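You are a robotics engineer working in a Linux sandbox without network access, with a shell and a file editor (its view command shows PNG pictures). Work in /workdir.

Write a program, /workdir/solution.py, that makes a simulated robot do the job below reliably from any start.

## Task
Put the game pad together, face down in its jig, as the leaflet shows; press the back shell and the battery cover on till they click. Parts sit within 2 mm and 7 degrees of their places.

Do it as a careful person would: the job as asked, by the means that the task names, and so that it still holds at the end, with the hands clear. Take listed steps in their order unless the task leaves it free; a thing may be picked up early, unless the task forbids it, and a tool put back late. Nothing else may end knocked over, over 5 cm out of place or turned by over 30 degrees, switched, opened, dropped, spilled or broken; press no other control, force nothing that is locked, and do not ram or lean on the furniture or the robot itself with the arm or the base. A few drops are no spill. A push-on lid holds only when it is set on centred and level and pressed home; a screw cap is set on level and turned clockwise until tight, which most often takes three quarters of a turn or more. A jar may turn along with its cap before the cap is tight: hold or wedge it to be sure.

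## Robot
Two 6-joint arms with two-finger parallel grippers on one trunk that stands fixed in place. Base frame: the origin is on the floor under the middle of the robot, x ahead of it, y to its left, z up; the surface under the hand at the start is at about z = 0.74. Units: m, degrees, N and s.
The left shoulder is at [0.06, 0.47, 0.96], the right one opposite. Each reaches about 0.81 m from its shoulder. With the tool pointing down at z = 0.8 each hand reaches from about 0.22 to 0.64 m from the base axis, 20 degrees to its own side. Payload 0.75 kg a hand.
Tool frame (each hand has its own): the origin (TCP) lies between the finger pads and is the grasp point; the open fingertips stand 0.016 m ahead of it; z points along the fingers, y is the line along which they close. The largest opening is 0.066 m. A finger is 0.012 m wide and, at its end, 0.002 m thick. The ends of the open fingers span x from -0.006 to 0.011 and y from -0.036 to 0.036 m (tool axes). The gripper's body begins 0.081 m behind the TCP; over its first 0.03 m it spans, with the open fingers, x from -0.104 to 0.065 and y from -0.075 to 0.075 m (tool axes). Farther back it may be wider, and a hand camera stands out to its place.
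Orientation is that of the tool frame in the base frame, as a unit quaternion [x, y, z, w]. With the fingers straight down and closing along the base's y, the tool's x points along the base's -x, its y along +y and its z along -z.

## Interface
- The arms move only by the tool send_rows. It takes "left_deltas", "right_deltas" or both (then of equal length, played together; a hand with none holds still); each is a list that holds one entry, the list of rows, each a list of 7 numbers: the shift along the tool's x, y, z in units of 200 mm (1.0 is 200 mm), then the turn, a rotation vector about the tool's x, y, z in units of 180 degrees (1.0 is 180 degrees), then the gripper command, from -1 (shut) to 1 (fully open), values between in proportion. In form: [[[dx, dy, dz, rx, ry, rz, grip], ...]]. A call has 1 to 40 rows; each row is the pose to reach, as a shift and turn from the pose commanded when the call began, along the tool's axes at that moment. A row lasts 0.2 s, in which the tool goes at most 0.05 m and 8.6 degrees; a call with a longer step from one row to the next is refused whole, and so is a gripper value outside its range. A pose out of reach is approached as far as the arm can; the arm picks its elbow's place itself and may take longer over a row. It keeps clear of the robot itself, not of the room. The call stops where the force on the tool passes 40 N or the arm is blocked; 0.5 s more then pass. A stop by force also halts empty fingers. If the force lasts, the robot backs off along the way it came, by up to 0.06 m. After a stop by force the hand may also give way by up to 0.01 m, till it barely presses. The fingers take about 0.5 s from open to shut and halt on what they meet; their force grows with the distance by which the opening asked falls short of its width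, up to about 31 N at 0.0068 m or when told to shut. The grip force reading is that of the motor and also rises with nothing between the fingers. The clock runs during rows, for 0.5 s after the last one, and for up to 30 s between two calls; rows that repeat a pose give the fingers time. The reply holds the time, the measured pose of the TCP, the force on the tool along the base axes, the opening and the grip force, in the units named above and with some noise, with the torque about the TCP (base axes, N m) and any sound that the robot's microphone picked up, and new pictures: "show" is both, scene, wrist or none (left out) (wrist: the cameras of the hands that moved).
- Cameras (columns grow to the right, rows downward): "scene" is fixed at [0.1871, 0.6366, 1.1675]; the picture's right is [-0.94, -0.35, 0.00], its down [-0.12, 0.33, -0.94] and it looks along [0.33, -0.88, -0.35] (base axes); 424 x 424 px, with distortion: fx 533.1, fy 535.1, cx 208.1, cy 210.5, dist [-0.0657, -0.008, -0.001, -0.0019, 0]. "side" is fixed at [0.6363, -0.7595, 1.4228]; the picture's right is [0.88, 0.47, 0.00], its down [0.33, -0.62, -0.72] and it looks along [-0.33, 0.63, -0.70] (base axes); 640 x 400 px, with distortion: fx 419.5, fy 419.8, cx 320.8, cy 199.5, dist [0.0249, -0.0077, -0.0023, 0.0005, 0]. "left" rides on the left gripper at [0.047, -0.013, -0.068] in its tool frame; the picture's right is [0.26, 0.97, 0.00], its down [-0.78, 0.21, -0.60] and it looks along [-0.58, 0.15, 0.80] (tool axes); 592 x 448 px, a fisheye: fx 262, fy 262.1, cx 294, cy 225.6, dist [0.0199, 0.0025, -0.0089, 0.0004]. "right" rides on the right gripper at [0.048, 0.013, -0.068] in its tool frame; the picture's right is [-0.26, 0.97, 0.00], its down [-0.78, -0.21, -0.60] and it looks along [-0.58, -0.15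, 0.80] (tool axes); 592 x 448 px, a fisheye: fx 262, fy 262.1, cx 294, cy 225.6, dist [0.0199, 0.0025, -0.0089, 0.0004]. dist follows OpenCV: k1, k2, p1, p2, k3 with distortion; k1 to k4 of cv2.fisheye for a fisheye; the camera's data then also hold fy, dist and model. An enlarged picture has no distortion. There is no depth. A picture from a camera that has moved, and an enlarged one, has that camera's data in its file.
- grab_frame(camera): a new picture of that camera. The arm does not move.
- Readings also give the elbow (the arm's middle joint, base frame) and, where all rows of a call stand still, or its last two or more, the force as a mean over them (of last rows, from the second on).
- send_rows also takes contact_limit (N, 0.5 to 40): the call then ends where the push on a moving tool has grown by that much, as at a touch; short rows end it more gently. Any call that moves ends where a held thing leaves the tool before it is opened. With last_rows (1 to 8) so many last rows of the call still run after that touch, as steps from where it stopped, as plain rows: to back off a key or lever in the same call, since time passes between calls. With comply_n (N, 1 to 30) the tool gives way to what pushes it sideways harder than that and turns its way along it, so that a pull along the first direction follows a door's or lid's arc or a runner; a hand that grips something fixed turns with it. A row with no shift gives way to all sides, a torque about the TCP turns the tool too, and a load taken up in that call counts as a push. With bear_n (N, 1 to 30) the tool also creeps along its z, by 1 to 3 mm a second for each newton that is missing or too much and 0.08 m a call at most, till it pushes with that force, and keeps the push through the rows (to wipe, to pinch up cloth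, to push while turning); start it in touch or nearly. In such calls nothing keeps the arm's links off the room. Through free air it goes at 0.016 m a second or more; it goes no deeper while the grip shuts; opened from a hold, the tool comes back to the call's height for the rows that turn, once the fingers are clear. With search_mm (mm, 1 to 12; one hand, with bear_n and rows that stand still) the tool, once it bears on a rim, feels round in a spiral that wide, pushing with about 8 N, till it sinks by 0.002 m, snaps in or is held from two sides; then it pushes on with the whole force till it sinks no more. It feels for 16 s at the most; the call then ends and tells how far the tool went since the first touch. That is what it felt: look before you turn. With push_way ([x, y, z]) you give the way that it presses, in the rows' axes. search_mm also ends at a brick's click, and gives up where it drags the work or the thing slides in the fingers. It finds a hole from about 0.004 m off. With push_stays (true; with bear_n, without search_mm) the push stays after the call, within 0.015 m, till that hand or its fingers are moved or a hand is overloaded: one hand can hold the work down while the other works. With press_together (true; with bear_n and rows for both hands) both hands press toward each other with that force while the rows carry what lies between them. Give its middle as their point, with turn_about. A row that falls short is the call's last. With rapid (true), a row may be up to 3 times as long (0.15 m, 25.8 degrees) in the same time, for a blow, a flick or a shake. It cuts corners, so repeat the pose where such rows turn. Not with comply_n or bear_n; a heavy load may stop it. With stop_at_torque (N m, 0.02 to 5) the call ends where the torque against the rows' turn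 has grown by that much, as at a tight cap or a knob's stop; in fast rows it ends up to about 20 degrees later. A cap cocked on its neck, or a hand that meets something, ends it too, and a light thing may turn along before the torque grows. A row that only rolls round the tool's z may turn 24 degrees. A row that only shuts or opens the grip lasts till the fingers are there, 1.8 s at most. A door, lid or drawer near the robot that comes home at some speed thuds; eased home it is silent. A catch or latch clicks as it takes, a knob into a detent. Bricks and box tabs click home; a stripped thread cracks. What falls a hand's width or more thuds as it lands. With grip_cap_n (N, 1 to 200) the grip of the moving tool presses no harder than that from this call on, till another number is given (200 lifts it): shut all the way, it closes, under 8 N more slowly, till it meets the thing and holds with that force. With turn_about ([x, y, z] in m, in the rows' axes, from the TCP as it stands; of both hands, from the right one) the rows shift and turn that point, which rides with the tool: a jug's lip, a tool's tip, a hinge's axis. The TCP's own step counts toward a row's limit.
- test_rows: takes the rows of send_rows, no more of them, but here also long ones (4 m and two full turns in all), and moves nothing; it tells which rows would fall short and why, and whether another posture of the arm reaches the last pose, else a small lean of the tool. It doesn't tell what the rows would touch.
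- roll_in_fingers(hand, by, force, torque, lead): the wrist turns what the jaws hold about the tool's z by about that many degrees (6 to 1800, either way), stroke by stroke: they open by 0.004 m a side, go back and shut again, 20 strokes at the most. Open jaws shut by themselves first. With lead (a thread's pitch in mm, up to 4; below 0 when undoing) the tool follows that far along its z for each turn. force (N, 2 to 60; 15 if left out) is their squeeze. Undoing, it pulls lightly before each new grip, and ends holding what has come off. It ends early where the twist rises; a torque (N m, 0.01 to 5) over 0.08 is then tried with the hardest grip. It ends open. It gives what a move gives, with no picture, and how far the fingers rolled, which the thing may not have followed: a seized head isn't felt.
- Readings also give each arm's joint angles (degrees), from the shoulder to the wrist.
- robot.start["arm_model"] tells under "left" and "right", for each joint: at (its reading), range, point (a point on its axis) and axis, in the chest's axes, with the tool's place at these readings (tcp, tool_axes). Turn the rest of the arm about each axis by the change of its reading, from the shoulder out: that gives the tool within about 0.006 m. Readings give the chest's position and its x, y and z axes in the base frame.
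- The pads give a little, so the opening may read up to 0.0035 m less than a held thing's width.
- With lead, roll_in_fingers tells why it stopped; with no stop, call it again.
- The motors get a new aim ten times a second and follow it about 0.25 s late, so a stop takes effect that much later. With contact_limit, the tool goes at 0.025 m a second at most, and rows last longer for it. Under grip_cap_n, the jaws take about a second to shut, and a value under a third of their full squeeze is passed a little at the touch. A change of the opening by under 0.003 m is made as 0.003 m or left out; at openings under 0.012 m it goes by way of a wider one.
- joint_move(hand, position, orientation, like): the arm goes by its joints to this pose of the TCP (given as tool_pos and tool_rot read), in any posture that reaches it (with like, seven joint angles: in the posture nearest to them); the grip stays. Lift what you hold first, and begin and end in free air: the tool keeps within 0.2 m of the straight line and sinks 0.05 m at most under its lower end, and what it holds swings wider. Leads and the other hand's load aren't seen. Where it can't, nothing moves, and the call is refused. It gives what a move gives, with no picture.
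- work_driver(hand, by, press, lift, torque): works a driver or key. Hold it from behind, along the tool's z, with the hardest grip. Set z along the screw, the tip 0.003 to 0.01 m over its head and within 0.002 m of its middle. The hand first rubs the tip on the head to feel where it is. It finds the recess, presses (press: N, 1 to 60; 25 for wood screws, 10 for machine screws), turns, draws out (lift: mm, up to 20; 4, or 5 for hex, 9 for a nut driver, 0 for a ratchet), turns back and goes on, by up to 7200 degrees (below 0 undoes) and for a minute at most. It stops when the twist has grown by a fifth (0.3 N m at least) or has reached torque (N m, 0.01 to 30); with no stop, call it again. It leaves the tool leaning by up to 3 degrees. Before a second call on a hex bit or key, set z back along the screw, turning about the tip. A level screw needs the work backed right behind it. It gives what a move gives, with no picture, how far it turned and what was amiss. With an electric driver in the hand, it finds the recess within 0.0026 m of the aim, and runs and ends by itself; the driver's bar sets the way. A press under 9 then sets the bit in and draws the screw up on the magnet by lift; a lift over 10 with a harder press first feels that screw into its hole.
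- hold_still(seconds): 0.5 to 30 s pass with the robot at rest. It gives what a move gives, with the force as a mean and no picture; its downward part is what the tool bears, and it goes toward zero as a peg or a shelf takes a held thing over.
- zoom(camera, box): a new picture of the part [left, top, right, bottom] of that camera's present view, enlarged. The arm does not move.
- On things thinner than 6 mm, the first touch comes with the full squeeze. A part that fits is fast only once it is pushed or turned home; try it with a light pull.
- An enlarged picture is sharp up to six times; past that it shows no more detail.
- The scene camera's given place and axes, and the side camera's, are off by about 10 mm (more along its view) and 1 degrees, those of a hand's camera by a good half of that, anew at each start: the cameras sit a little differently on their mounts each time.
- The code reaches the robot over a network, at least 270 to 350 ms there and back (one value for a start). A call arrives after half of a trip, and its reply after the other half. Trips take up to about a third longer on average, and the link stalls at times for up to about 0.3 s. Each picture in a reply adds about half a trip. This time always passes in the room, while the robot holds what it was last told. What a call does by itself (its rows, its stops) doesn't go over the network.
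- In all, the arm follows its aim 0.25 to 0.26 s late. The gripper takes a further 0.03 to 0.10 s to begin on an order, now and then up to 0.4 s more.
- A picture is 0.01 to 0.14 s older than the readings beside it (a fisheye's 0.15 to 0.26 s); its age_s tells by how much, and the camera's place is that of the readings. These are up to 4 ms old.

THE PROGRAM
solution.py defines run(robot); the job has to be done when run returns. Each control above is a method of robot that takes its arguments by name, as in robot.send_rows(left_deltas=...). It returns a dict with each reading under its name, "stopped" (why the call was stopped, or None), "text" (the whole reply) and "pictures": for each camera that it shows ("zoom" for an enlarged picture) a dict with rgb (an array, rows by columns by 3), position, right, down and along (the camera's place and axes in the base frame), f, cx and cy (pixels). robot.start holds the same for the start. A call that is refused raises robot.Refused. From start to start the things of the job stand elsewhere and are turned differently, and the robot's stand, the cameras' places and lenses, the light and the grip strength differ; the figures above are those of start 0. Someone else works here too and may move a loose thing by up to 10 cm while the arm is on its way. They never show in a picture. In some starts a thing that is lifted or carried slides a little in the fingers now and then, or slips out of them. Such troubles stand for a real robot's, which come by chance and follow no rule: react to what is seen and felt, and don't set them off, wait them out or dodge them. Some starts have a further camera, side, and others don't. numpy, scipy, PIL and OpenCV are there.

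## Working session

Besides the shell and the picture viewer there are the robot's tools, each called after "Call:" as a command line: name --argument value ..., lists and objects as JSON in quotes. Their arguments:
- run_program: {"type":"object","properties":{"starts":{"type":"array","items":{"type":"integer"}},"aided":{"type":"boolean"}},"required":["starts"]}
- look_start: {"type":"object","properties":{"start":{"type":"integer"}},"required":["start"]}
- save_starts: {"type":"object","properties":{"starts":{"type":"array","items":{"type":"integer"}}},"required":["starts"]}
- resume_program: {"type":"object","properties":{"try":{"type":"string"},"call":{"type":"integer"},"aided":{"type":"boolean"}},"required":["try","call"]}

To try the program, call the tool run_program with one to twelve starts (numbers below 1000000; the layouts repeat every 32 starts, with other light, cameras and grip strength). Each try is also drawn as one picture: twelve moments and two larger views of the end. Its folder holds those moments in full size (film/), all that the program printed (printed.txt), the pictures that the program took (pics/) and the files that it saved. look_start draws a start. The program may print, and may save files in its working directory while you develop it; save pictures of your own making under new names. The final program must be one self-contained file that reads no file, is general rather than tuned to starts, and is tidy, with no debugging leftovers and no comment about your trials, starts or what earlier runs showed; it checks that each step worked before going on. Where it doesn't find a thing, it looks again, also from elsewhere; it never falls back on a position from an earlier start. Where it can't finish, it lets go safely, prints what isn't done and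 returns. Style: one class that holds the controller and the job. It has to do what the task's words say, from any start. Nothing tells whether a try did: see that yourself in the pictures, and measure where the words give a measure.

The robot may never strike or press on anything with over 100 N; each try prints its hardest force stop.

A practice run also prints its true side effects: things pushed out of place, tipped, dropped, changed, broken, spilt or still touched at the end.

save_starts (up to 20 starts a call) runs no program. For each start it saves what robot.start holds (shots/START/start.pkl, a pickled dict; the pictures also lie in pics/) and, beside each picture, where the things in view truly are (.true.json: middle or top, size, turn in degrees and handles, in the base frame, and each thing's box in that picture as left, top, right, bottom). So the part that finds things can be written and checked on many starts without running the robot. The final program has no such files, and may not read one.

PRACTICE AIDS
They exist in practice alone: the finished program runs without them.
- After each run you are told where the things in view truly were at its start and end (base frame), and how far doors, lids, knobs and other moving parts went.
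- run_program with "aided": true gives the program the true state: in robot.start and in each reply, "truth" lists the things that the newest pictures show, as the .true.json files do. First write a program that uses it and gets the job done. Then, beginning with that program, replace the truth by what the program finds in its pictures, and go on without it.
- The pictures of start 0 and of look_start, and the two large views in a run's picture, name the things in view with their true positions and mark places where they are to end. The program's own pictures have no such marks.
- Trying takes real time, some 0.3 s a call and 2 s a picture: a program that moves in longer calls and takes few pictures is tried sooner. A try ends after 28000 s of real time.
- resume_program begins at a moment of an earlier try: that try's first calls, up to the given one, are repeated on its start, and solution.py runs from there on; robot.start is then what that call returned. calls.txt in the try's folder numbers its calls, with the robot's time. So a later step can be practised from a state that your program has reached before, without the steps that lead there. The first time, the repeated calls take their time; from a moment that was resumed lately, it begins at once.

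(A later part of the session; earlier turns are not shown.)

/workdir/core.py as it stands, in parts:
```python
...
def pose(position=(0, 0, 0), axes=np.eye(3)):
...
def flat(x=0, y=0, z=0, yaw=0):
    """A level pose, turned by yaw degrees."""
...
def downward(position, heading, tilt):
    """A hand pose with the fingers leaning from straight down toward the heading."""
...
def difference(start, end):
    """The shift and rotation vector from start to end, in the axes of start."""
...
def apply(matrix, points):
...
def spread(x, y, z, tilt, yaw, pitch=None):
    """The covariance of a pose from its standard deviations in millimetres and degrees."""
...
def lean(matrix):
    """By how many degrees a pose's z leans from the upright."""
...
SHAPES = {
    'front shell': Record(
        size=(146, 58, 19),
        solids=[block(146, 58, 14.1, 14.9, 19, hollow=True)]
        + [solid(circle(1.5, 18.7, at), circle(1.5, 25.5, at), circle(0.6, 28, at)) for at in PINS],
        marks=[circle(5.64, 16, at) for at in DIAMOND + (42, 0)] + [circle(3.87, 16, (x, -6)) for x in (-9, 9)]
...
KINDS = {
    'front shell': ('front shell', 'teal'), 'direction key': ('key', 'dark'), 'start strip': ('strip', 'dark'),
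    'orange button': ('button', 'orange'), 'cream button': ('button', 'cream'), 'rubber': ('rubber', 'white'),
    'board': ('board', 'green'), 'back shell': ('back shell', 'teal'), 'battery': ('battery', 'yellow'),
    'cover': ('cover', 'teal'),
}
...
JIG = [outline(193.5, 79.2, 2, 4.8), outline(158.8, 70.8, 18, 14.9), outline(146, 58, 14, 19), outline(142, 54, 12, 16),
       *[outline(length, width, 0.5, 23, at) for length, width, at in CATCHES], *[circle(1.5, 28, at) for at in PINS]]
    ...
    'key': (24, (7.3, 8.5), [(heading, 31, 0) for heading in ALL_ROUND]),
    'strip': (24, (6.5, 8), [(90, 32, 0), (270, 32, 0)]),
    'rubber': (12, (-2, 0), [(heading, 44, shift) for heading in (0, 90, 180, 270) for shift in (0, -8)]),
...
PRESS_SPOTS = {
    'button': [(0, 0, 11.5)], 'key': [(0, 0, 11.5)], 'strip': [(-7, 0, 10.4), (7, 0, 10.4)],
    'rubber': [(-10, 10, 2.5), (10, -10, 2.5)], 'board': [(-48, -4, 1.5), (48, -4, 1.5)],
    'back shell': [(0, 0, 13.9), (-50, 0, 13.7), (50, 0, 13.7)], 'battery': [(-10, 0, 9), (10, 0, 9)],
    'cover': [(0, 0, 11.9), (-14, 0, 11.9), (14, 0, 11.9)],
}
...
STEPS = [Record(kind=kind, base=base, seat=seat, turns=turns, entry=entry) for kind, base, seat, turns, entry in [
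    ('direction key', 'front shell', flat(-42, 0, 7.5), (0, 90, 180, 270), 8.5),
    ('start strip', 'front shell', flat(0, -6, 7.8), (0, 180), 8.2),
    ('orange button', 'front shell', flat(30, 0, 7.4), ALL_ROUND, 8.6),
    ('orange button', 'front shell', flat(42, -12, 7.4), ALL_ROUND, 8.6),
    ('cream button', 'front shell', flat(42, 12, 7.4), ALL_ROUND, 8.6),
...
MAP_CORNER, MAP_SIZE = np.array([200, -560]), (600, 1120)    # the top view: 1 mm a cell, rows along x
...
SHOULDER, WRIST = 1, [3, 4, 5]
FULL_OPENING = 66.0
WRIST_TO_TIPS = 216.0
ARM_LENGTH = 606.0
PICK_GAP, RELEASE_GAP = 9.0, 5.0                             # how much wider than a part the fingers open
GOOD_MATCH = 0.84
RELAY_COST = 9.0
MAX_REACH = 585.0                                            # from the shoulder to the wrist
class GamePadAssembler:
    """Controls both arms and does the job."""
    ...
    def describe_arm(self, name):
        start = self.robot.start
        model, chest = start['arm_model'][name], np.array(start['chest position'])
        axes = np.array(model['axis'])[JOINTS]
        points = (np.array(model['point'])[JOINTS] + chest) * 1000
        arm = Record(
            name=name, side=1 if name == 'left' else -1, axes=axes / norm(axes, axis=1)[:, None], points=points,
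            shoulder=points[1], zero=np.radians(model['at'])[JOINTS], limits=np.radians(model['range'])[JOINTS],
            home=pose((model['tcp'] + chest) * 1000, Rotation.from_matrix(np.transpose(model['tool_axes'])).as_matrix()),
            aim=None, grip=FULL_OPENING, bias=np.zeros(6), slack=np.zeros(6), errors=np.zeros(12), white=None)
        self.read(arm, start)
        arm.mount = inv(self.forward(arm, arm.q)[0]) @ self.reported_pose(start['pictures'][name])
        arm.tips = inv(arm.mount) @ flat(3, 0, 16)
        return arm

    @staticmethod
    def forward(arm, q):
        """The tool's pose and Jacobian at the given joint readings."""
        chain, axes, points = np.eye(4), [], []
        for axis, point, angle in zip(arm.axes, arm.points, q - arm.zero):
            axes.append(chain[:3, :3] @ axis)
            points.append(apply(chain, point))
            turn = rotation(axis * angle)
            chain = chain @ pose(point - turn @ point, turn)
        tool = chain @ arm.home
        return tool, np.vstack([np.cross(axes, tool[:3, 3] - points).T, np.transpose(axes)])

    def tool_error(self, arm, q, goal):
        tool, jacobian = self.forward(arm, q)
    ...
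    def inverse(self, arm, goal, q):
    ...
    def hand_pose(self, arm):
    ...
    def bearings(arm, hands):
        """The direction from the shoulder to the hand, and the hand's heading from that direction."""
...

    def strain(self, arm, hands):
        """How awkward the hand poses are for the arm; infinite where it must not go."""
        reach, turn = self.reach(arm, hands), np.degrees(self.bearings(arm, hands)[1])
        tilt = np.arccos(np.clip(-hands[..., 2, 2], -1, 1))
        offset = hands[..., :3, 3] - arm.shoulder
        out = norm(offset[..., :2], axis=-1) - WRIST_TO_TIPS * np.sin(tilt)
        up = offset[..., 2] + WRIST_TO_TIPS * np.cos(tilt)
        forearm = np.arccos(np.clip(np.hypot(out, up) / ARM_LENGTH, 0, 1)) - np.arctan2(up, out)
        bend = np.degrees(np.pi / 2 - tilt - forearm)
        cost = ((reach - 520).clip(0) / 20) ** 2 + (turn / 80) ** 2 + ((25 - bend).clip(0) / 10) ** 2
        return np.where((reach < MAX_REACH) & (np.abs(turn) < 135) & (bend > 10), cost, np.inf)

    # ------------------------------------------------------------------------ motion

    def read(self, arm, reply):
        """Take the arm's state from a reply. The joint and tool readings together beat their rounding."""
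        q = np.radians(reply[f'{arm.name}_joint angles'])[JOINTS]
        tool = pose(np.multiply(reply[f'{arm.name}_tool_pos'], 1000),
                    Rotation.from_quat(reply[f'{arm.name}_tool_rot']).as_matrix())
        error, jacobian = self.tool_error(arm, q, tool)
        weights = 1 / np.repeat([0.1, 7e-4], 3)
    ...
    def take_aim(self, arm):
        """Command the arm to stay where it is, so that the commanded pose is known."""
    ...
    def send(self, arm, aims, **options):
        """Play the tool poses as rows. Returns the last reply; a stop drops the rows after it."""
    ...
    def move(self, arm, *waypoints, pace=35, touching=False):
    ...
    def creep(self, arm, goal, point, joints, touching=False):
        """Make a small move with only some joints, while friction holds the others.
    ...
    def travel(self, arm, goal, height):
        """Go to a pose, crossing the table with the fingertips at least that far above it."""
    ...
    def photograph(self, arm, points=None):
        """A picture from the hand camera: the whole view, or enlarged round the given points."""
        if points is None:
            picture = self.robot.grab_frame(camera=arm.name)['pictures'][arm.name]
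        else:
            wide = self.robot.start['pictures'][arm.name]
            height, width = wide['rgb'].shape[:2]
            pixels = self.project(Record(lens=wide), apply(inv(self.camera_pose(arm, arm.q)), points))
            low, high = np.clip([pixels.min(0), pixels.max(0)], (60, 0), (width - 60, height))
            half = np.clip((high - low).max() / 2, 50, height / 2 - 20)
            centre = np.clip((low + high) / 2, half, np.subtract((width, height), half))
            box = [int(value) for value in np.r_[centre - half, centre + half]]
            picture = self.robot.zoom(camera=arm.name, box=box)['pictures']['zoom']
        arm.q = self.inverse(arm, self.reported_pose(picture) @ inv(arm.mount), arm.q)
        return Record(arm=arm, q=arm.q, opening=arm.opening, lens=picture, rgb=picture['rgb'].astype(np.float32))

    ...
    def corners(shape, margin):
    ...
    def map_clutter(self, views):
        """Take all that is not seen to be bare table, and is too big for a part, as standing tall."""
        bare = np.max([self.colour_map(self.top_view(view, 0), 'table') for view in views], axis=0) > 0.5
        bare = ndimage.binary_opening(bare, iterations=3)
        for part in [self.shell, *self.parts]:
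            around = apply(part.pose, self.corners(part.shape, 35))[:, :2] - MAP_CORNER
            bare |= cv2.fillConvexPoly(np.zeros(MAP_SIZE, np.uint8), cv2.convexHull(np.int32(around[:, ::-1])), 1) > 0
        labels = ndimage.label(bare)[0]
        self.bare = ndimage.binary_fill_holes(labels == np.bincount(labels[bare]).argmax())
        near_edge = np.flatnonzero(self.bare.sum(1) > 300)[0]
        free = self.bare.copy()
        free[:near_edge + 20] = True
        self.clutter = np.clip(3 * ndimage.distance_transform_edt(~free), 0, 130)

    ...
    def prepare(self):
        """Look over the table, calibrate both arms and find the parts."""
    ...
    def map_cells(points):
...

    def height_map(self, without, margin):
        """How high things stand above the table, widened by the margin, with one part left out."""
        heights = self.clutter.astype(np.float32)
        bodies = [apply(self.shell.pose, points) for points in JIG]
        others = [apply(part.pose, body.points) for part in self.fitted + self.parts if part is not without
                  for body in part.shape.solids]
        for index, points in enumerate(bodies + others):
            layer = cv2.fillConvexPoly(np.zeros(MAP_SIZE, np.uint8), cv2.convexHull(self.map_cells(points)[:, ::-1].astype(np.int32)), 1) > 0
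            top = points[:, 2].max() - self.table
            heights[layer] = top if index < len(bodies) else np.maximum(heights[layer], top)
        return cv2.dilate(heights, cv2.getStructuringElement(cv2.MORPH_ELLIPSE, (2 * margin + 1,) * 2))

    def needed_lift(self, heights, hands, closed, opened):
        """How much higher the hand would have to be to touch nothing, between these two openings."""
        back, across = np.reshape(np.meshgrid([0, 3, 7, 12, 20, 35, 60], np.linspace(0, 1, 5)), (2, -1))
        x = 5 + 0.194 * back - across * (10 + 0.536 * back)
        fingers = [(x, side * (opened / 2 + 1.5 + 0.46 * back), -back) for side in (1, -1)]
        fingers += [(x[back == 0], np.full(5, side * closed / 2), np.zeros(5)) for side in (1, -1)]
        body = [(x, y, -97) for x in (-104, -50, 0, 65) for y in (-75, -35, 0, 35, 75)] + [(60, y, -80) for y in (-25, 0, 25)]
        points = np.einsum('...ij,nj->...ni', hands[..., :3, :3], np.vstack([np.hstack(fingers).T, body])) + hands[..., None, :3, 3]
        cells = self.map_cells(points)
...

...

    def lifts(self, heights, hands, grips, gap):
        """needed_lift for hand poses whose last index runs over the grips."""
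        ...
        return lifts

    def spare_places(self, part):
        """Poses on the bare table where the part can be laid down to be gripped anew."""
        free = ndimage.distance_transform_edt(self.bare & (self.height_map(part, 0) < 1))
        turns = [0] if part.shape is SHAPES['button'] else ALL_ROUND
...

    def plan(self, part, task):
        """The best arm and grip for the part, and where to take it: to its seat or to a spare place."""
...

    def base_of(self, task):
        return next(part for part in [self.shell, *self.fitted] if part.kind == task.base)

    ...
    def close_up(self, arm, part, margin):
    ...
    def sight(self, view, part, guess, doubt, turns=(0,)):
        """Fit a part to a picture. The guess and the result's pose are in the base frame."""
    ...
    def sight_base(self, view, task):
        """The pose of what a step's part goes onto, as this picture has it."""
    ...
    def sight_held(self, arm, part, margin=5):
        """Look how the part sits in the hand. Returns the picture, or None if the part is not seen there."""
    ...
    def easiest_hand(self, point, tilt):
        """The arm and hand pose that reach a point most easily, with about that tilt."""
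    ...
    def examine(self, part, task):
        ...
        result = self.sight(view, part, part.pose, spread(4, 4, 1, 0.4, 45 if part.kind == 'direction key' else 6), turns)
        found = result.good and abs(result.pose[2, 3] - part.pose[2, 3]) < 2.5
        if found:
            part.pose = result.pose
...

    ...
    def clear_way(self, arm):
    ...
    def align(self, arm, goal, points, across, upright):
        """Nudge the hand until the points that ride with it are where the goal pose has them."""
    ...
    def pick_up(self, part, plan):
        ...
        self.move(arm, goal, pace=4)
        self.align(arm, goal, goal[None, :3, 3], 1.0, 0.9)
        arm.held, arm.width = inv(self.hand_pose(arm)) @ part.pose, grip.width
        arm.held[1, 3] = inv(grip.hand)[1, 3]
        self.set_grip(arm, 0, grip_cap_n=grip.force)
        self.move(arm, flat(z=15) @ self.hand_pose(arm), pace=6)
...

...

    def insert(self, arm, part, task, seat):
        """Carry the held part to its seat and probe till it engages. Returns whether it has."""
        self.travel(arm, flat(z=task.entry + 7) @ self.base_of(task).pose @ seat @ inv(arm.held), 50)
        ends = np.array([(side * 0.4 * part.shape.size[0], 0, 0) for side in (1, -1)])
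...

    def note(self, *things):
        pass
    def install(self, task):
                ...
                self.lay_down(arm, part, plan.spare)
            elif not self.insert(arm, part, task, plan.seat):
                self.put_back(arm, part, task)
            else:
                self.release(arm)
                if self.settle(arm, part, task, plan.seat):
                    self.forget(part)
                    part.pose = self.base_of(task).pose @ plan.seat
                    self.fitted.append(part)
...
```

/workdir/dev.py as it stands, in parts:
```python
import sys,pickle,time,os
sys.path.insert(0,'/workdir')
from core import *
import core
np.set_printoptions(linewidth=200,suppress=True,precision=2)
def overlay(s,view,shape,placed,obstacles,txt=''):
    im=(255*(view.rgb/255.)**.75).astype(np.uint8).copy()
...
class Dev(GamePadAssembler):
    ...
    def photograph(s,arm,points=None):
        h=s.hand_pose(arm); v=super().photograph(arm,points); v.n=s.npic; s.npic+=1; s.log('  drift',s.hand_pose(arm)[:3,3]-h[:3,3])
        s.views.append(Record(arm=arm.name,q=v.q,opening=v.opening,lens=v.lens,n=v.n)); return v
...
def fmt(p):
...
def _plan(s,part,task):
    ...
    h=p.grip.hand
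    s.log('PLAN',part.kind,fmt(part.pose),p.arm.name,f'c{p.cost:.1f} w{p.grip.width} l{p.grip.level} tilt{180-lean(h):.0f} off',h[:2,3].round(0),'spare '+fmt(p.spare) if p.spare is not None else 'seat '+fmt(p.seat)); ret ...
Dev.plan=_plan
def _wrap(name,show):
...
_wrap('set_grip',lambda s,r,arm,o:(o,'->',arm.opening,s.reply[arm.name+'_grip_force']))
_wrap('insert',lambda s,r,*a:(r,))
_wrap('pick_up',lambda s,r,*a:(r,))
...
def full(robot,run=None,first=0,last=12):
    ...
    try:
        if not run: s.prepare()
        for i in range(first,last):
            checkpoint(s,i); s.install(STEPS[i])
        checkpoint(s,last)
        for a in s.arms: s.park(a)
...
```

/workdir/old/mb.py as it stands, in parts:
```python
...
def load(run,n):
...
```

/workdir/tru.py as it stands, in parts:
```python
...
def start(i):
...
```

```bash
cd /workdir && python - <<'EOF'
s=open('core.py').read()
def rep(a,b,n=1):
    global s
    assert s.count(a)>=1,a
    s=s.replace(a,b)
rep("        arm.q = self.inverse(arm, self.reported_pose(picture) @ inv(arm.mount), arm.q)\n","")
rep("""    @staticmethod
    def reported_pose(picture):
        axes = Rotation.from_matrix(np.transpose([picture['right'], picture['down'], picture['along']]))
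        return pose(np.multiply(picture['position'], 1000), axes.as_matrix())

""","")
rep("""        arm.mount = inv(self.forward(arm, arm.q)[0]) @ self.reported_pose(start['pictures'][name])
""","""        picture = start['pictures'][name]
        camera = Rotation.from_matrix(np.transpose([picture['right'], picture['down'], picture['along']]))
        arm.mount = inv(self.forward(arm, arm.q)[0]) @ pose(np.multiply(picture['position'], 1000), camera.as_matrix())
""")
rep("PICK_GAP, RELEASE_GAP = 9.0, 5.0","PICK_GAP, RELEASE_GAP = 9.0, 4.0")
rep("'strip': (24, (6.5, 8), [(90, 32, 0), (270, 32, 0)]),","'strip': (24, (6.5, 8), [(heading, 32, shift) for heading in (90, 270) for shift in (0, 2.5)]),")
a=s.index("    def strain(self"); b=s.index("    # ------------------------------------------------------------------------ motion")
s=s[:a]+'''    def strain(self, arm, hands):
        """How awkward the hand poses are for the arm; infinite where it must not go."""
        reach, turn = self.reach(arm, hands), np.degrees(self.bearings(arm, hands)[1])
        wrist = hands[..., :3, 3] - WRIST_TO_TIPS * hands[..., :3, 2] - arm.shoulder
        out = norm(wrist[..., :2], axis=-1)
        droop = np.arccos(np.clip(reach / ARM_LENGTH, 0, 1)) - np.arctan2(wrist[..., 2], out)
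        outward = (wrist[..., :2] * hands[..., :2, 2]).sum(-1) / out
        bend = np.degrees(np.arctan2(-hands[..., 2, 2], outward) - droop)
        cost = ((reach - 520).clip(0) / 20) ** 2 + (turn / 80) ** 2 + ((25 - bend).clip(0) / 10) ** 2
        return np.where((reach < MAX_REACH) & (np.abs(turn) < 135) & (bend > 10) & (bend < 100), cost, np.inf)

'''+s[b:]
a=s.index("    def height_map(self"); b=s.index("    def needed_lift(")
s=s[:a]+'''    def height_map(self, without, margin):
        """How high the jig and the parts but one stand above the table, widened by the margin."""
        heights = np.zeros(MAP_SIZE, np.float32)
        bodies = [apply(self.shell.pose, points) for points in JIG]
        others = [apply(part.pose, body.points) for part in self.fitted + self.parts if part is not without
                  for body in part.shape.solids]
        for index, points in enumerate(bodies + others):
            layer = self.footprint(points)
            top = points[:, 2].max() - self.table
            heights[layer] = top if index < len(bodies) else np.maximum(heights[layer], top)
        return cv2.dilate(heights, cv2.getStructuringElement(cv2.MORPH_ELLIPSE, (2 * margin + 1,) * 2))

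'''+s[b:]
rep('''    def height_map(self''','''    def footprint(self, points):
        """The map's cells under the convex body round some points."""
        hull = cv2.convexHull(self.map_cells(points)[:, ::-1].astype(np.int32))
        return cv2.fillConvexPoly(np.zeros(MAP_SIZE, np.uint8), hull, 1) > 0

    def height_map(self''')
rep("""            around = apply(part.pose, self.corners(part.shape, 35))[:, :2] - MAP_CORNER
            bare |= cv2.fillConvexPoly(np.zeros(MAP_SIZE, np.uint8), cv2.convexHull(np.int32(around[:, ::-1])), 1) > 0
""","""            bare |= self.footprint(apply(part.pose, self.corners(part.shape, 35)))
""")
rep("np.clip(3 * ndimage.distance_transform_edt(~free), 0, 130)","np.clip(2.5 * ndimage.distance_transform_edt(~free), 0, 130)")
a=s.index("    def lifts(self"); b=s.index("    def spare_places(")
s=s[:a]+'''    def crowding(self, part, hands, widths, gap, limit):
        """What speaks against hand poses for want of room; infinite if they need a lift over the limit."""
        widths = np.broadcast_to(widths, hands.shape[:-2])
        costs = np.zeros(widths.shape)
        maps = [self.height_map(part, margin) for margin in (1, 3, 6)] + [self.clutter]
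        for width in np.unique(widths):
            chosen = widths == width
            tight, near, wide, tall = (self.needed_lift(heights, hands[chosen], width, min(width + gap, FULL_OPENING)).clip(0)
                                       for heights in maps)
            costs[chosen] = np.where(tight > limit, np.inf, 0.5 * tight + 0.4 * near + 0.15 * wide + 0.3 * (tall - 2).clip(0))
        return costs

'''+s[b:]
a=s.index("    def plan(self"); b=s.index("    def base_of(")
s=s[:a]+'''    def seats(self, task):
        return np.array([task.seat @ flat(yaw=turn) for turn in task.turns])

    def plan(self, part, task):
        """The best arm and grip for the part, and a spare place to take it to if it cannot go straight to its seat."""
        grips = self.grips(part.kind)
        hands, costs, widths, levels = (np.array([getattr(grip, name) for grip in grips]) for name in ('hand', 'cost', 'width', 'level'))
        picks, puts = part.pose @ hands, self.base_of(task).pose @ self.seats(task)[:, None] @ hands
        raised = part.pose[2, 3] > self.table + 4
        pick_costs = costs + np.where(raised & (levels == 0), np.inf, self.crowding(part, picks, widths, PICK_GAP, 1.5))
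        pick_costs[~raised & (levels < 0)] = np.inf
        put_costs = self.crowding(part, puts, widths, RELEASE_GAP, task.entry - 2.5)
        picking = np.array([pick_costs + self.strain(arm, picks) for arm in self.arms])
        putting = np.array([(put_costs + self.strain(arm, puts)).min(0) for arm in self.arms])
        direct = picking + putting
        arm, grip = np.unravel_index(direct.argmin(), direct.shape)
        best = Record(cost=direct.min(), arm=self.arms[arm], grip=grips[grip], spare=None)
        if best.cost > RELAY_COST:
            places = self.spare_places(part)
            resting = np.array([self.strain(arm, places[:, None] @ hands) for arm in self.arms])
            first = resting + picking[:, None]
            second = resting + np.where(levels < 0, np.inf, costs + putting)[:, None]
            totals = first.min((0, 2), initial=np.inf) + second.min((0, 2), initial=np.inf) + RELAY_COST
            if totals.min(initial=np.inf) < best.cost:
                place = totals.argmin()
                arm, grip = np.unravel_index(first[:, place].argmin(), picking.shape)
                best = Record(cost=totals.min(), arm=self.arms[arm], grip=grips[grip], spare=places[place])
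        return best if np.isfinite(best.cost) else None

    def best_seat(self, arm, part, task):
        """The turn of the seat that suits the part as it sits in the hand, or None if none does."""
        seats = self.seats(task)
        hands = self.base_of(task).pose @ seats @ inv(arm.held)
        costs = self.crowding(part, hands, arm.width, RELEASE_GAP, task.entry - 2) + self.strain(arm, hands, 12)
        return seats[costs.argmin()] if np.isfinite(costs.min()) else None

'''+s[b:]
rep("    def strain(self, arm, hands):","    def strain(self, arm, hands, leeway=0):")
rep("np.where((reach < MAX_REACH) & (np.abs(turn) < 135) & (bend > 10) & (bend < 100), cost, np.inf)","np.where((reach < MAX_REACH + leeway) & (np.abs(turn) < 135 + leeway) & (bend > 10 - leeway / 2) & (bend < 100), cost, np.inf)")
rep("free = ndimage.distance_transform_edt(self.bare & (self.height_map(part, 0) < 1))","free = ndimage.distance_transform_edt(self.bare & (self.height_map(part, 0) + self.clutter < 1))")
rep("""        self.align(arm, goal, goal[None, :3, 3], 1.0, 0.9)
""","""        self.align(arm, goal, goal[None, :3, 3], 1.0, 0.9)
        if grip.level == 0:
            self.creep(arm, flat(z=-1.5) @ goal, goal[:3, 3] - (0, 0, 1.5), [SHOULDER, *WRIST], touching=True)
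""")
a=s.index("    def insert(self"); b=s.index("    def note(self")
s=s[:a]+'''    def insert(self, arm, part, task):
        """Carry the held part to its seat and probe till it engages. Returns the seat if it has."""
        ends = np.array([(side * 0.4 * part.shape.size[0], 0, 0) for side in (1, -1)])
        seat = None
        for _ in range(12):
            if seat is None:
                seat = self.best_seat(arm, part, task)
                if seat is None:
                    return None
                self.travel(arm, flat(z=task.entry + 7) @ self.base_of(task).pose @ seat @ inv(arm.held), 45)
            view = self.sight_held(arm, part, 20)
            if view is None:
                return None
            target = self.sight_base(view, task) @ seat
            goal = target @ inv(arm.held)
            lift = max(0, self.needed_lift(self.height_map(part, 0), goal, arm.width, min(arm.width + RELEASE_GAP, FULL_OPENING)))
            if lift > task.entry - 2 or not np.isfinite(self.strain(arm, goal, 15)):
                seat = None
                continue
            mouth, probe = flat(z=task.entry + 2), flat(z=max(lift, task.entry - 3))
            if norm(difference(self.hand_pose(arm), goal)[3:]) > np.radians(1.5):
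                self.move(arm, flat(z=task.entry + 5) @ goal, pace=5)
            self.align(arm, mouth @ goal, apply(mouth @ target, ends), 0.55, 1.0)
            self.creep(arm, probe @ goal, (probe @ target)[:3, 3], [SHOULDER, *WRIST], touching=True)
            height = (inv(target) @ self.hand_pose(arm) @ arm.held)[2, 3]
            if height < task.entry - 1.2:
                if height > lift + 1.5:
                    self.move(arm, flat(z=lift + 0.3) @ goal, pace=2, touching=True)
                self.sight_held(arm, part)
                if (inv(target) @ part.pose)[2, 3] < task.entry - 1.2:
                    return seat
            self.move(arm, flat(z=task.entry + 6) @ goal, pace=5)

    def press(self, spot, force=None):
        """Press straight down on a spot with shut fingers: with that force, or else lightly.

        Returns the arm and whether a catch was heard to take.
        """
        arm, hand = self.easiest_hand(spot, 0)
        hand = hand @ flat(-3 * min(1, (180 - lean(hand)) / 10))
        if force:
            hand = flat(*(3 * (arm.shoulder - spot) / norm(arm.shoulder - spot))[:2]) @ hand
        hand = flat(z=spot[2] - apply(hand, np.array([(5, 0, 0), (-5, 0, 0)]))[:, 2].min()) @ hand
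        self.clear_way(arm)
        arm.grip = 0
        self.travel(arm, flat(z=8) @ hand, 60)
        over = flat(z=2.5) @ hand
        self.align(arm, over, over[None, :3, 3], 1.2, 1.2)
        if force:
            down = arm.aim[:3, :3].T @ (0, 0, -1)
            reply = self.send(arm, [arm.aim] * 16, bear_n=force, push_way=down.tolist())
            self.take_aim(arm)
        else:
            reply = self.creep(arm, flat(z=-3) @ hand, hand[:3, 3] - (0, 0, 3), [SHOULDER, *WRIST], touching=True)
        self.move(arm, flat(z=12) @ self.hand_pose(arm), pace=10, touching=True)
        arm.grip = FULL_OPENING
        self.move(arm, flat(z=25) @ hand)
        return arm, any(sound in reply['text'] for sound in ('snap', 'click'))

    def settle(self, arm, part, task, seat):
        """Check that the part that was let go lies in its seat, and press it home. Returns whether it is in."""
        spots = np.array(PRESS_SPOTS[KINDS[part.kind][0]], float)
        snaps, clicked = part.kind in ('back shell', 'cover'), False
        for attempt in range(5):
            view = self.close_up(arm, part, 20)
            target = self.sight_base(view, task) @ seat
            result = max((self.sight(view, part, guess, spread(1, 1, 1.5, 3, 1.5)) for guess in (target, part.pose)),
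                         key=lambda result: (result.good, result.support))
            part.pose = result.pose
            offset = inv(target) @ part.pose
            self.note(part.kind, result, offset)
            if not result.good or norm(offset[:2, 3]) > 2.5:
                return False
            rises = (apply(offset, spots) - spots)[:, 2]
            if rises.max() < 0.9 and lean(offset) < 4 and (clicked or not snaps):
                return True
            spot = spots[0 if snaps and rises.max() < rises[0] + 1 else rises.argmax()]
            arm, clicks = self.press(apply(target, spot) + (0, 0, rises.max() if snaps else 0), min(18 + 4 * attempt, 30) if snaps else None)
            clicked |= clicks
        return False

'''+s[b:]
rep("""            elif not self.insert(arm, part, task, plan.seat):
""","""            elif (seat := self.insert(arm, part, task)) is None:
""")
rep("self.settle(arm, part, task, plan.seat)","self.settle(arm, part, task, seat)")
rep("self.base_of(task).pose @ plan.seat","self.base_of(task).pose @ seat")
rep("""        found = result.good and abs(result.pose[2, 3] - part.pose[2, 3]) < 2.5
""","""        if not result.good and part.pose[2, 3] > self.table + 4:
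            result = self.sight(view, part, part.pose, spread(4, 4, 4, 8, 6), turns)
        found = result.good and (part.pose[2, 3] > self.table + 4 or abs(result.pose[2, 3] - self.table) < 2.5)
""")
open('core.py','w').write(s)
d=open('dev.py').read()
d=d.replace("; s.log('  drift',s.hand_pose(arm)[:3,3]-h[:3,3])","").replace("h=s.hand_pose(arm); v=super()","v=super()")
d=d.replace("else 'seat '+fmt(p.seat))","else '')").replace("_wrap('insert',lambda s,r,*a:(r,))","_wrap('insert',lambda s,r,*a:(r is not None,))\n_wrap('best_seat',lambda s,r,*a:(None if r is None else fmt(r),))")
open('dev.py','w').write(d)
open('solution.py','w').write('''import sys
sys.path.insert(0,'/workdir')
from dev import *
def run(robot):
    full(robot)
''')
EOF
cat > t5.py <<'EOF'
from dev import *
import glob
class S(Dev):
    def __init__(s): s.t=0
    def log(s,*a): print(*a)
for run in sys.argv[1:]:
    s=S(); s.__dict__.update(pickle.load(open(glob.glob(f'runs/{run}*/ck0.pkl')[0],'rb'))['state'])
    for p in s.parts+[s.shell]: p.shape=SHAPES[KINDS[p.kind][0]]
    for task in STEPS:
        c=[p for p in s.parts if p.kind==task.kind]
        if not c: print('none',task.kind); continue
        p=c[0]; t=time.time(); pl=s.plan(p,task)
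        if pl.spare is not None: p.pose=pl.spare; pl=s.plan(p,task)
        pl.arm.held=inv(pl.grip.hand); pl.arm.width=pl.grip.width; seat=GamePadAssembler.best_seat(s,pl.arm,p,task)
        g=s.base_of(task).pose@seat@pl.grip.hand
        print('      lift',s.needed_lift(s.height_map(p,0),g,pl.grip.width,pl.grip.width+4).round(1),'reach',s.reach(pl.arm,g).round(),round(time.time()-t,1))
        p.pose=s.base_of(task).pose@seat; s.parts=[q for q in s.parts if q is not p]; s.fitted.append(p)
print([np.degrees(a.limits) for a in s.arms])
EOF
python t5.py 022_start0 022_start1 | paste -sd' ' | sed 's/PLAN/\n/g; s/  */ /g'
```

```text
 direction key [444.4 -337.3 741.1 y-90.0 t0.0] right c1.4 w31 l7.3 tilt10 off [-1. 1.] lift 1.2 reach 515.0 0.3 
 start strip [297.9 8.9 741.1 y21.8 t0.0] right c2.5 w32 l6.5 tilt10 off [0. 4.] lift 1.7 reach 493.0 0.2 
 orange button [391.4 -100.5 741.1 y-45.0 t0.0] right c1.5 w13 l7.5 tilt10 off [0. 1.] lift 1.1 reach 472.0 0.9 
 orange button [442.9 -266.8 741.1 y45.0 t0.0] right c2.1 w13 l7.5 tilt15 off [ 2. -0.] lift 1.1 reach 450.0 0.8 
 cream button [341.3 -79.0 741.1 y-45.0 t0.0] right c2.3 w13 l7.5 tilt10 off [-0. 1.] lift 1.1 reach 503.0 0.8 
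 cream button [394.9 -187.5 741.1 y45.0 t0.0] right c4.2 w13 l7.5 tilt15 off [2. 0.] lift 2.1 reach 454.0 0.8 
 rubber [490.6 122.3 754.6 y-26.6 t0.0] left c12.7 w44 l-2 tilt10 off [1. 0.] spare [310.0 0.0 741.1 y-90.0 t0.0] 
 rubber [310.0 0.0 741.1 y-90.0 t0.0] right c3.6 w44 l0 tilt15 off [-2. 0.] lift -3.0 reach 517.0 0.8 
 rubber [456.3 55.2 754.6 y-27.8 t0.0] right c4.9 w44 l-2 tilt35 off [-0. -5.] lift -1.0 reach 441.0 0.2 
 board [525.9 61.6 754.6 y63.4 t0.0] right c25.5 w46 l-2 tilt40 off [-31. 0.] spare [330.0 -60.0 741.1 y-30.0 t0.0] 
 board [330.0 -60.0 741.1 y-30.0 t0.0] right c6.4 w46 l0 tilt10 off [17. -0.] lift -6.9 reach 493.0 0.6 
 back shell [555.9 -348.5 741.1 y77.7 t0.0] right c1.1 w58 l6 tilt10 off [1. 0.] lift -6.0 reach 503.0 0.2 
 battery [360.6 -415.3 741.1 y24.0 t0.0] right c1.4 w41 l4.5 tilt15 off [-0. -2.] lift -0.4 reach 483.0 0.2 
 cover [344.3 -276.8 741.1 y-59.9 t0.0] right c1.0 w50 l5 tilt5 off [0. 1.] lift -5.0 reach 511.0 0.2 
 direction key [462.1 -0.4 739.4 y-90.0 t0.0] right c5.0 w31 l7.3 tilt35 off [-2. 3.] lift 1.2 reach 537.0 0.3 
 start strip [573.5 -268.9 739.4 y28.3 t0.0] right c10.7 w32 l6.5 tilt30 off [-0. -5.] lift 1.7 reach 545.0 0.4 
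 orange button [419.5 -303.9 739.4 y-45.0 t0.0] right c3.2 w13 l7.5 tilt25 off [2. 1.] lift 1.1 reach 529.0 0.7 
 orange button [677.9 -298.1 739.4 y0.0 t0.0] right c4.4 w13 l7.5 tilt30 off [3. 1.] lift 1.1 reach 522.0 0.7 
 cream button [376.0 -88.7 739.4 y-90.0 t0.0] right c5.4 w13 l7.5 tilt25 off [-1. 2.] lift 1.5 reach 531.0 0.8 
 cream button [400.6 -207.5 739.4 y-45.0 t0.0] right c5.9 w13 l7.5 tilt20 off [1. 1.] lift 2.3 reach 537.0 0.7 
 rubber [534.2 97.5 752.9 y7.4 t0.0] left c25.1 w44 l-2 tilt25 off [-5. 0.] spare [450.0 20.0 739.4 y-75.0 t0.0] 
 rubber [450.0 20.0 739.4 y-75.0 t0.0] right c13.6 w44 l0 tilt40 off [-0. -4.] lift -1.7 reach 552.0 0.8 
 rubber [525.4 172.4 752.9 y6.3 t0.0] left c16.8 w44 l-2 tilt15 off [-0. -2.] spare [410.0 20.0 739.4 y45.0 t0.0] 
 rubber [410.0 20.0 739.4 y45.0 t0.0] right c7.2 w44 l0 tilt25 off [-5. 0.] lift -0.8 reach 527.0 0.6 
 board [588.2 141.8 752.9 y-83.3 t0.0] left c27.0 w46 l-2 tilt30 off [-15. 0.] spare [410.0 40.0 739.4 y-90.0 t0.0] 
 board [410.0 40.0 739.4 y-90.0 t0.0] right c11.9 w46 l0 tilt35 off [15. -0.] lift -6.1 reach 559.0 0.6 
 back shell [478.2 -209.4 739.4 y-90.0 t0.0] right c8.5 w58 l6 tilt35 off [12. -0.] lift -6.0 reach 561.0 0.2 
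 battery [481.4 -77.0 739.4 y-87.5 t0.0] right c3.9 w41 l4.5 tilt35 off [0. 3.] lift -0.4 reach 536.0 0.2 
 cover [580.3 -357.5 739.4 y-33.1 t0.0] right c9.7 w34 l5 tilt35 off [3. 0.] lift -5.0 reach 567.0 0.3 [array([[-175., 175.], [-104., 70.], [ 2., 178.], [-175., 175.], [-105., 126.], [-175., 175.]]), array([[-175., 175.], [-104., 70.], [ 2., 178.], [-175., 175.], [-105., 126.], [-175., 175.]])]
```

```bash
cd /workdir && python - <<'EOF'
d=open('dev.py').read()
d=d.replace("        if not run: s.prepare()\n","""        if not run:
            s.prepare()
            if LEAF: leaflet(s)
""")
d+='''
LEAF=True
def leaflet(s):
    arm=s.arms[1]; c=s.shell.pose[:3,3]
    s.travel(arm,downward(c+(30,-20,190),0,45),130)
    P=c+np.array([(x,y,z) for y in (-220,180) for x,z in ((185,0),(300,230))])
    v=s.photograph(arm,P); cv2.imwrite('leaf.jpg',v.lens['rgb'][...,::-1])
    P=c+np.array([(x,y,z) for y in (-220,-20) for x,z in ((185,0),(250,130))])
    v=s.photograph(arm,P); cv2.imwrite('leaf2.jpg',v.lens['rgb'][...,::-1])
    P=c+np.array([(x,y,z) for y in (-20,180) for x,z in ((185,0),(250,130))])
    v=s.photograph(arm,P); cv2.imwrite('leaf3.jpg',v.lens['rgb'][...,::-1])
'''
open('dev.py','w').write(d)
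EOF
cat > sm.sh <<'EOF'
for r in runs/$1*; do echo "#### $r"; sed -n '/=====/,$p' $r/log.txt | grep -E "=====|False|TEXT|STOP|PRESS|PUT_BACK|spare|none|None|SEAT |PROBE" | awk '/=====/{printf "\n%s %s %s:",$1,$4,$5;next} /PROBE/{printf " p";next} /BEST_SEAT \[/{next} /spare/{printf " relay";next} /SEAT .*True/{printf " ok";next} {printf " <%s>",substr($0,1,70)}' | tr -s ' '; echo; done
EOF
```

```text
(no output)
```

Call:
run_program --starts '[0,1,8,14]'

```text
start 0: the program ran to its end; ended at 790 s after 400 calls; force stops 0; side effects: none; picture: runs/025_start0/film.png
truly, at the start (base frame, m): orange pad button middle [0.443, -0.268, 0.746], turned 130.0 degrees; cream pad button middle [0.396, -0.19, 0.746], turned 77.0 degrees; cream pad button middle [0.342, -0.079, 0.746], turned -178.0 degrees; orange pad button middle [0.392, -0.101, 0.746], turned 5.0 degrees; direction key middle [0.445, -0.337, 0.746], turned -120.0 degrees; start key strip middle [0.298, 0.009, 0.745], turned 23.0 degrees; contact rubber middle [0.492, 0.122, 0.756], turned -117.0 degrees; contact rubber middle [0.457, 0.054, 0.756], turned -117.0 degrees; pad circuit board middle [0.529, 0.06, 0.758], turned -117.0 degrees; battery pack middle [0.362, -0.416, 0.744], turned 24.0 degrees; back shell middle [0.558, -0.349, 0.749], turned 78.0 degrees; battery cover middle [0.345, -0.277, 0.746], turned -60.0 degrees; front shell middle [0.475, -0.15, 0.759], turned -90.0 degrees; ribbed rest middle [0.502, 0.074, 0.747], turned -117.0 degrees; alcohol bottle middle [0.375, -0.532, 0.783], turned -80.0 degrees; polish bottle middle [0.3, -0.532, 0.776], turned -95.0 degrees
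truly, at the end (base frame, m): orange pad button middle [0.463, -0.192, 0.753], turned 178.0 degrees; cream pad button middle [0.475, -0.204, 0.753], turned 109.0 degrees; cream pad button middle [0.487, -0.192, 0.753], turned 97.0 degrees; orange pad button middle [0.475, -0.18, 0.753], turned -25.0 degrees; direction key middle [0.475, -0.108, 0.753], turned -90.0 degrees; start key strip middle [0.469, -0.15, 0.753], turned -90.0 degrees; contact rubber middle [0.475, -0.108, 0.761], turned 180.0 degrees; contact rubber middle [0.476, -0.192, 0.761], turned -90.0 degrees; pad circuit board middle [0.476, -0.15, 0.766], turned -90.0 degrees; battery pack middle [0.362, -0.416, 0.744], turned 24.0 degrees; back shell middle [0.475, -0.15, 0.768], turned 90.0 degrees; battery cover middle [0.345, -0.277, 0.746], turned -60.0 degrees; front shell middle [0.475, -0.15, 0.759], turned -90.0 degrees; yellow lead middle [0.372, 0.331, 0.743]; ribbed rest middle [0.502, 0.074, 0.747], turned -117.0 degrees; leaflet middle [0.727, -0.169, 0.873], turned -92.0 degrees
FAILED the back shell is not in its place 789.2

start 1: the program ran to its end; ended at 880 s after 411 calls; force stops 0; side effects: none; picture: runs/025_start1/film.png
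truly, at the start (base frame, m): orange pad button middle [0.426, -0.303, 0.746], turned 79.0 degrees; cream pad button middle [0.382, -0.089, 0.746], turned 119.0 degrees; cream pad button middle [0.407, -0.209, 0.746], turned -23.0 degrees; orange pad button middle [0.683, -0.296, 0.746], turned 16.0 degrees; direction key middle [0.467, 0.002, 0.746], turned -24.0 degrees; start key strip middle [0.579, -0.268, 0.745], turned -152.0 degrees; contact rubber middle [0.532, 0.175, 0.756], turned -83.0 degrees; contact rubber middle [0.541, 0.099, 0.756], turned -83.0 degrees; pad circuit board middle [0.597, 0.144, 0.758], turned -83.0 degrees; battery pack middle [0.487, -0.076, 0.744], turned 93.0 degrees; back shell middle [0.485, -0.207, 0.749], turned 90.0 degrees; battery cover middle [0.587, -0.357, 0.746], turned -32.0 degrees; polish bottle middle [0.4, -0.482, 0.776], turned -95.0 degrees; alcohol bottle middle [0.475, -0.482, 0.783], turned -80.0 degrees; swab tube middle [0.555, -0.481, 0.783], turned -85.0 degrees; ribbed rest middle [0.567, 0.141, 0.747], turned -83.0 degrees
truly, at the end (base frame, m): orange pad button middle [0.575, -0.13, 0.753], turned 125.0 degrees; cream pad button middle [0.587, -0.142, 0.753], turned 115.0 degrees; cream pad button middle [0.575, -0.154, 0.753], turned 66.0 degrees; orange pad button middle [0.563, -0.142, 0.753], turned 74.0 degrees; direction key middle [0.575, -0.058, 0.753], turned 0.0 degrees; start key strip middle [0.569, -0.1, 0.753], turned -91.0 degrees; contact rubber middle [0.575, -0.058, 0.761], turned 180.0 degrees; contact rubber middle [0.575, -0.142, 0.761], turned 90.0 degrees; pad circuit board middle [0.575, -0.1, 0.766], turned -90.0 degrees; battery pack middle [0.575, -0.1, 0.778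], turned 90.0 degrees; back shell middle [0.575, -0.1, 0.768], turned 90.0 degrees; battery cover middle [0.575, -0.1, 0.779], turned 90.0 degrees; polish bottle middle [0.4, -0.482, 0.776], turned -95.0 degrees; yellow lead middle [0.472, 0.381, 0.743]; alcohol bottle middle [0.475, -0.482, 0.783], turned -80.0 degrees; swab tube middle [0.555, -0.481, 0.783], turned -85.0 degrees
done 880.3

start 8: the program ran to its end; ended at 720 s after 328 calls; force stops 0; side effects: kit swabs was pushed out of place; picture: runs/025_start8/film.png
truly, at the start (base frame, m): orange pad button middle [0.519, -0.125, 0.746], turned 160.0 degrees; cream pad button middle [0.551, -0.171, 0.746], turned -175.0 degrees; cream pad button middle [0.433, 0.012, 0.746], turned -153.0 degrees; orange pad button middle [0.482, 0.151, 0.746], turned 76.0 degrees; direction key middle [0.444, -0.065, 0.746], turned -105.0 degrees; start key strip middle [0.349, 0.017, 0.745], turned 78.0 degrees; contact rubber middle [0.552, 0.254, 0.756], turned -93.0 degrees; contact rubber middle [0.549, 0.178, 0.756], turned -93.0 degrees; pad circuit board middle [0.611, 0.213, 0.758], turned -93.0 degrees; battery pack middle [0.363, 0.153, 0.744], turned -157.0 degrees; back shell middle [0.616, -0.143, 0.749], turned 91.0 degrees; battery cover middle [0.39, -0.158, 0.746], turned 175.0 degrees; front shell middle [0.525, 0.0, 0.759], turned -90.0 degrees; ribbed rest middle [0.581, 0.214, 0.747], turned -93.0 degrees; yellow lead middle [0.422, 0.481, 0.743]; yellow plug middle [0.534, 0.447, 0.746], turned -90.0 degrees
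truly, at the end (base frame, m): orange pad button middle [0.513, -0.042, 0.753], turned 145.0 degrees; cream pad button middle [0.525, -0.054, 0.753], turned -176.0 degrees; cream pad button middle [0.537, -0.042, 0.753], turned -95.0 degrees; orange pad button middle [0.525, -0.03, 0.753], turned 15.0 degrees; direction key middle [0.525, 0.042, 0.753], turned -90.0 degrees; start key strip middle [0.519, 0.0, 0.753], turned 90.0 degrees; contact rubber middle [0.526, 0.042, 0.761], turned 180.0 degrees; contact rubber middle [0.526, -0.042, 0.761], turned -90.0 degrees; pad circuit board middle [0.525, 0.0, 0.766], turned -90.0 degrees; battery pack middle [0.363, 0.153, 0.744], turned -157.0 degrees; back shell middle [0.525, 0.0, 0.768], turned 90.0 degrees; battery cover middle [0.39, -0.158, 0.746], turned 175.0 degrees; front shell middle [0.525, 0.0, 0.759], turned -90.0 degrees; ribbed rest middle [0.581, 0.214, 0.747], turned -93.0 degrees; leaflet middle [0.772, 0.026, 0.873], turned -92.0 degrees; yellow lead middle [0.422, 0.481, 0.743]
FAILED the back shell is not in its place 719.0

start 14: the program ran to its end; ended at 687 s after 309 calls; force stops 0; side effects: none; picture: runs/025_start14/film.png
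truly, at the start (base frame, m): orange pad button middle [0.398, -0.016, 0.746], turned -64.0 degrees; cream pad button middle [0.372, -0.096, 0.746], turned 138.0 degrees; cream pad button middle [0.386, 0.016, 0.746], turned 94.0 degrees; orange pad button middle [0.297, -0.124, 0.746], turned -133.0 degrees; direction key middle [0.505, 0.386, 0.746], turned 116.0 degrees; start key strip middle [0.299, 0.083, 0.745], turned -178.0 degrees; contact rubber middle [0.489, 0.296, 0.756], turned -90.0 degrees; contact rubber middle [0.489, 0.22, 0.756], turned -90.0 degrees; pad circuit board middle [0.55, 0.258, 0.758], turned -90.0 degrees; battery pack middle [0.391, 0.204, 0.744], turned 69.0 degrees; back shell middle [0.529, -0.127, 0.749], turned 29.0 degrees; battery cover middle [0.392, -0.169, 0.746], turned -88.0 degrees; ribbed rest middle [0.52, 0.258, 0.747], turned -90.0 degrees; yellow plug middle [0.484, 0.497, 0.746], turned -90.0 degrees; front shell middle [0.475, 0.05, 0.759], turned -90.0 degrees; yellow lead middle [0.372, 0.531, 0.743]
truly, at the end (base frame, m): orange pad button middle [0.463, 0.008, 0.753], turned -16.0 degrees; cream pad button middle [0.487, 0.008, 0.753], turned 154.0 degrees; cream pad button middle [0.475, -0.004, 0.753], turned 107.0 degrees; orange pad button middle [0.475, 0.02, 0.753], turned -102.0 degrees; direction key middle [0.475, 0.092, 0.753], turned 90.0 degrees; start key strip middle [0.469, 0.05, 0.753], turned -90.0 degrees; contact rubber middle [0.475, 0.092, 0.761], turned -180.0 degrees; contact rubber middle [0.475, 0.008, 0.761], turned -90.0 degrees; pad circuit board middle [0.475, 0.05, 0.766], turned -90.0 degrees; battery pack middle [0.391, 0.204, 0.744], turned 69.0 degrees; back shell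 middle [0.475, 0.05, 0.768], turned 90.0 degrees; battery cover middle [0.392, -0.169, 0.746], turned -88.0 degrees; front shell middle [0.475, 0.05, 0.759], turned -90.0 degrees; polish bottle middle [0.3, -0.332, 0.776], turned -95.0 degrees; alcohol bottle middle [0.375, -0.332, 0.783], turned -80.0 degrees; swab tube middle [0.455, -0.331, 0.783], turned -85.0 degrees
FAILED the back shell is not in its place 686.4
```

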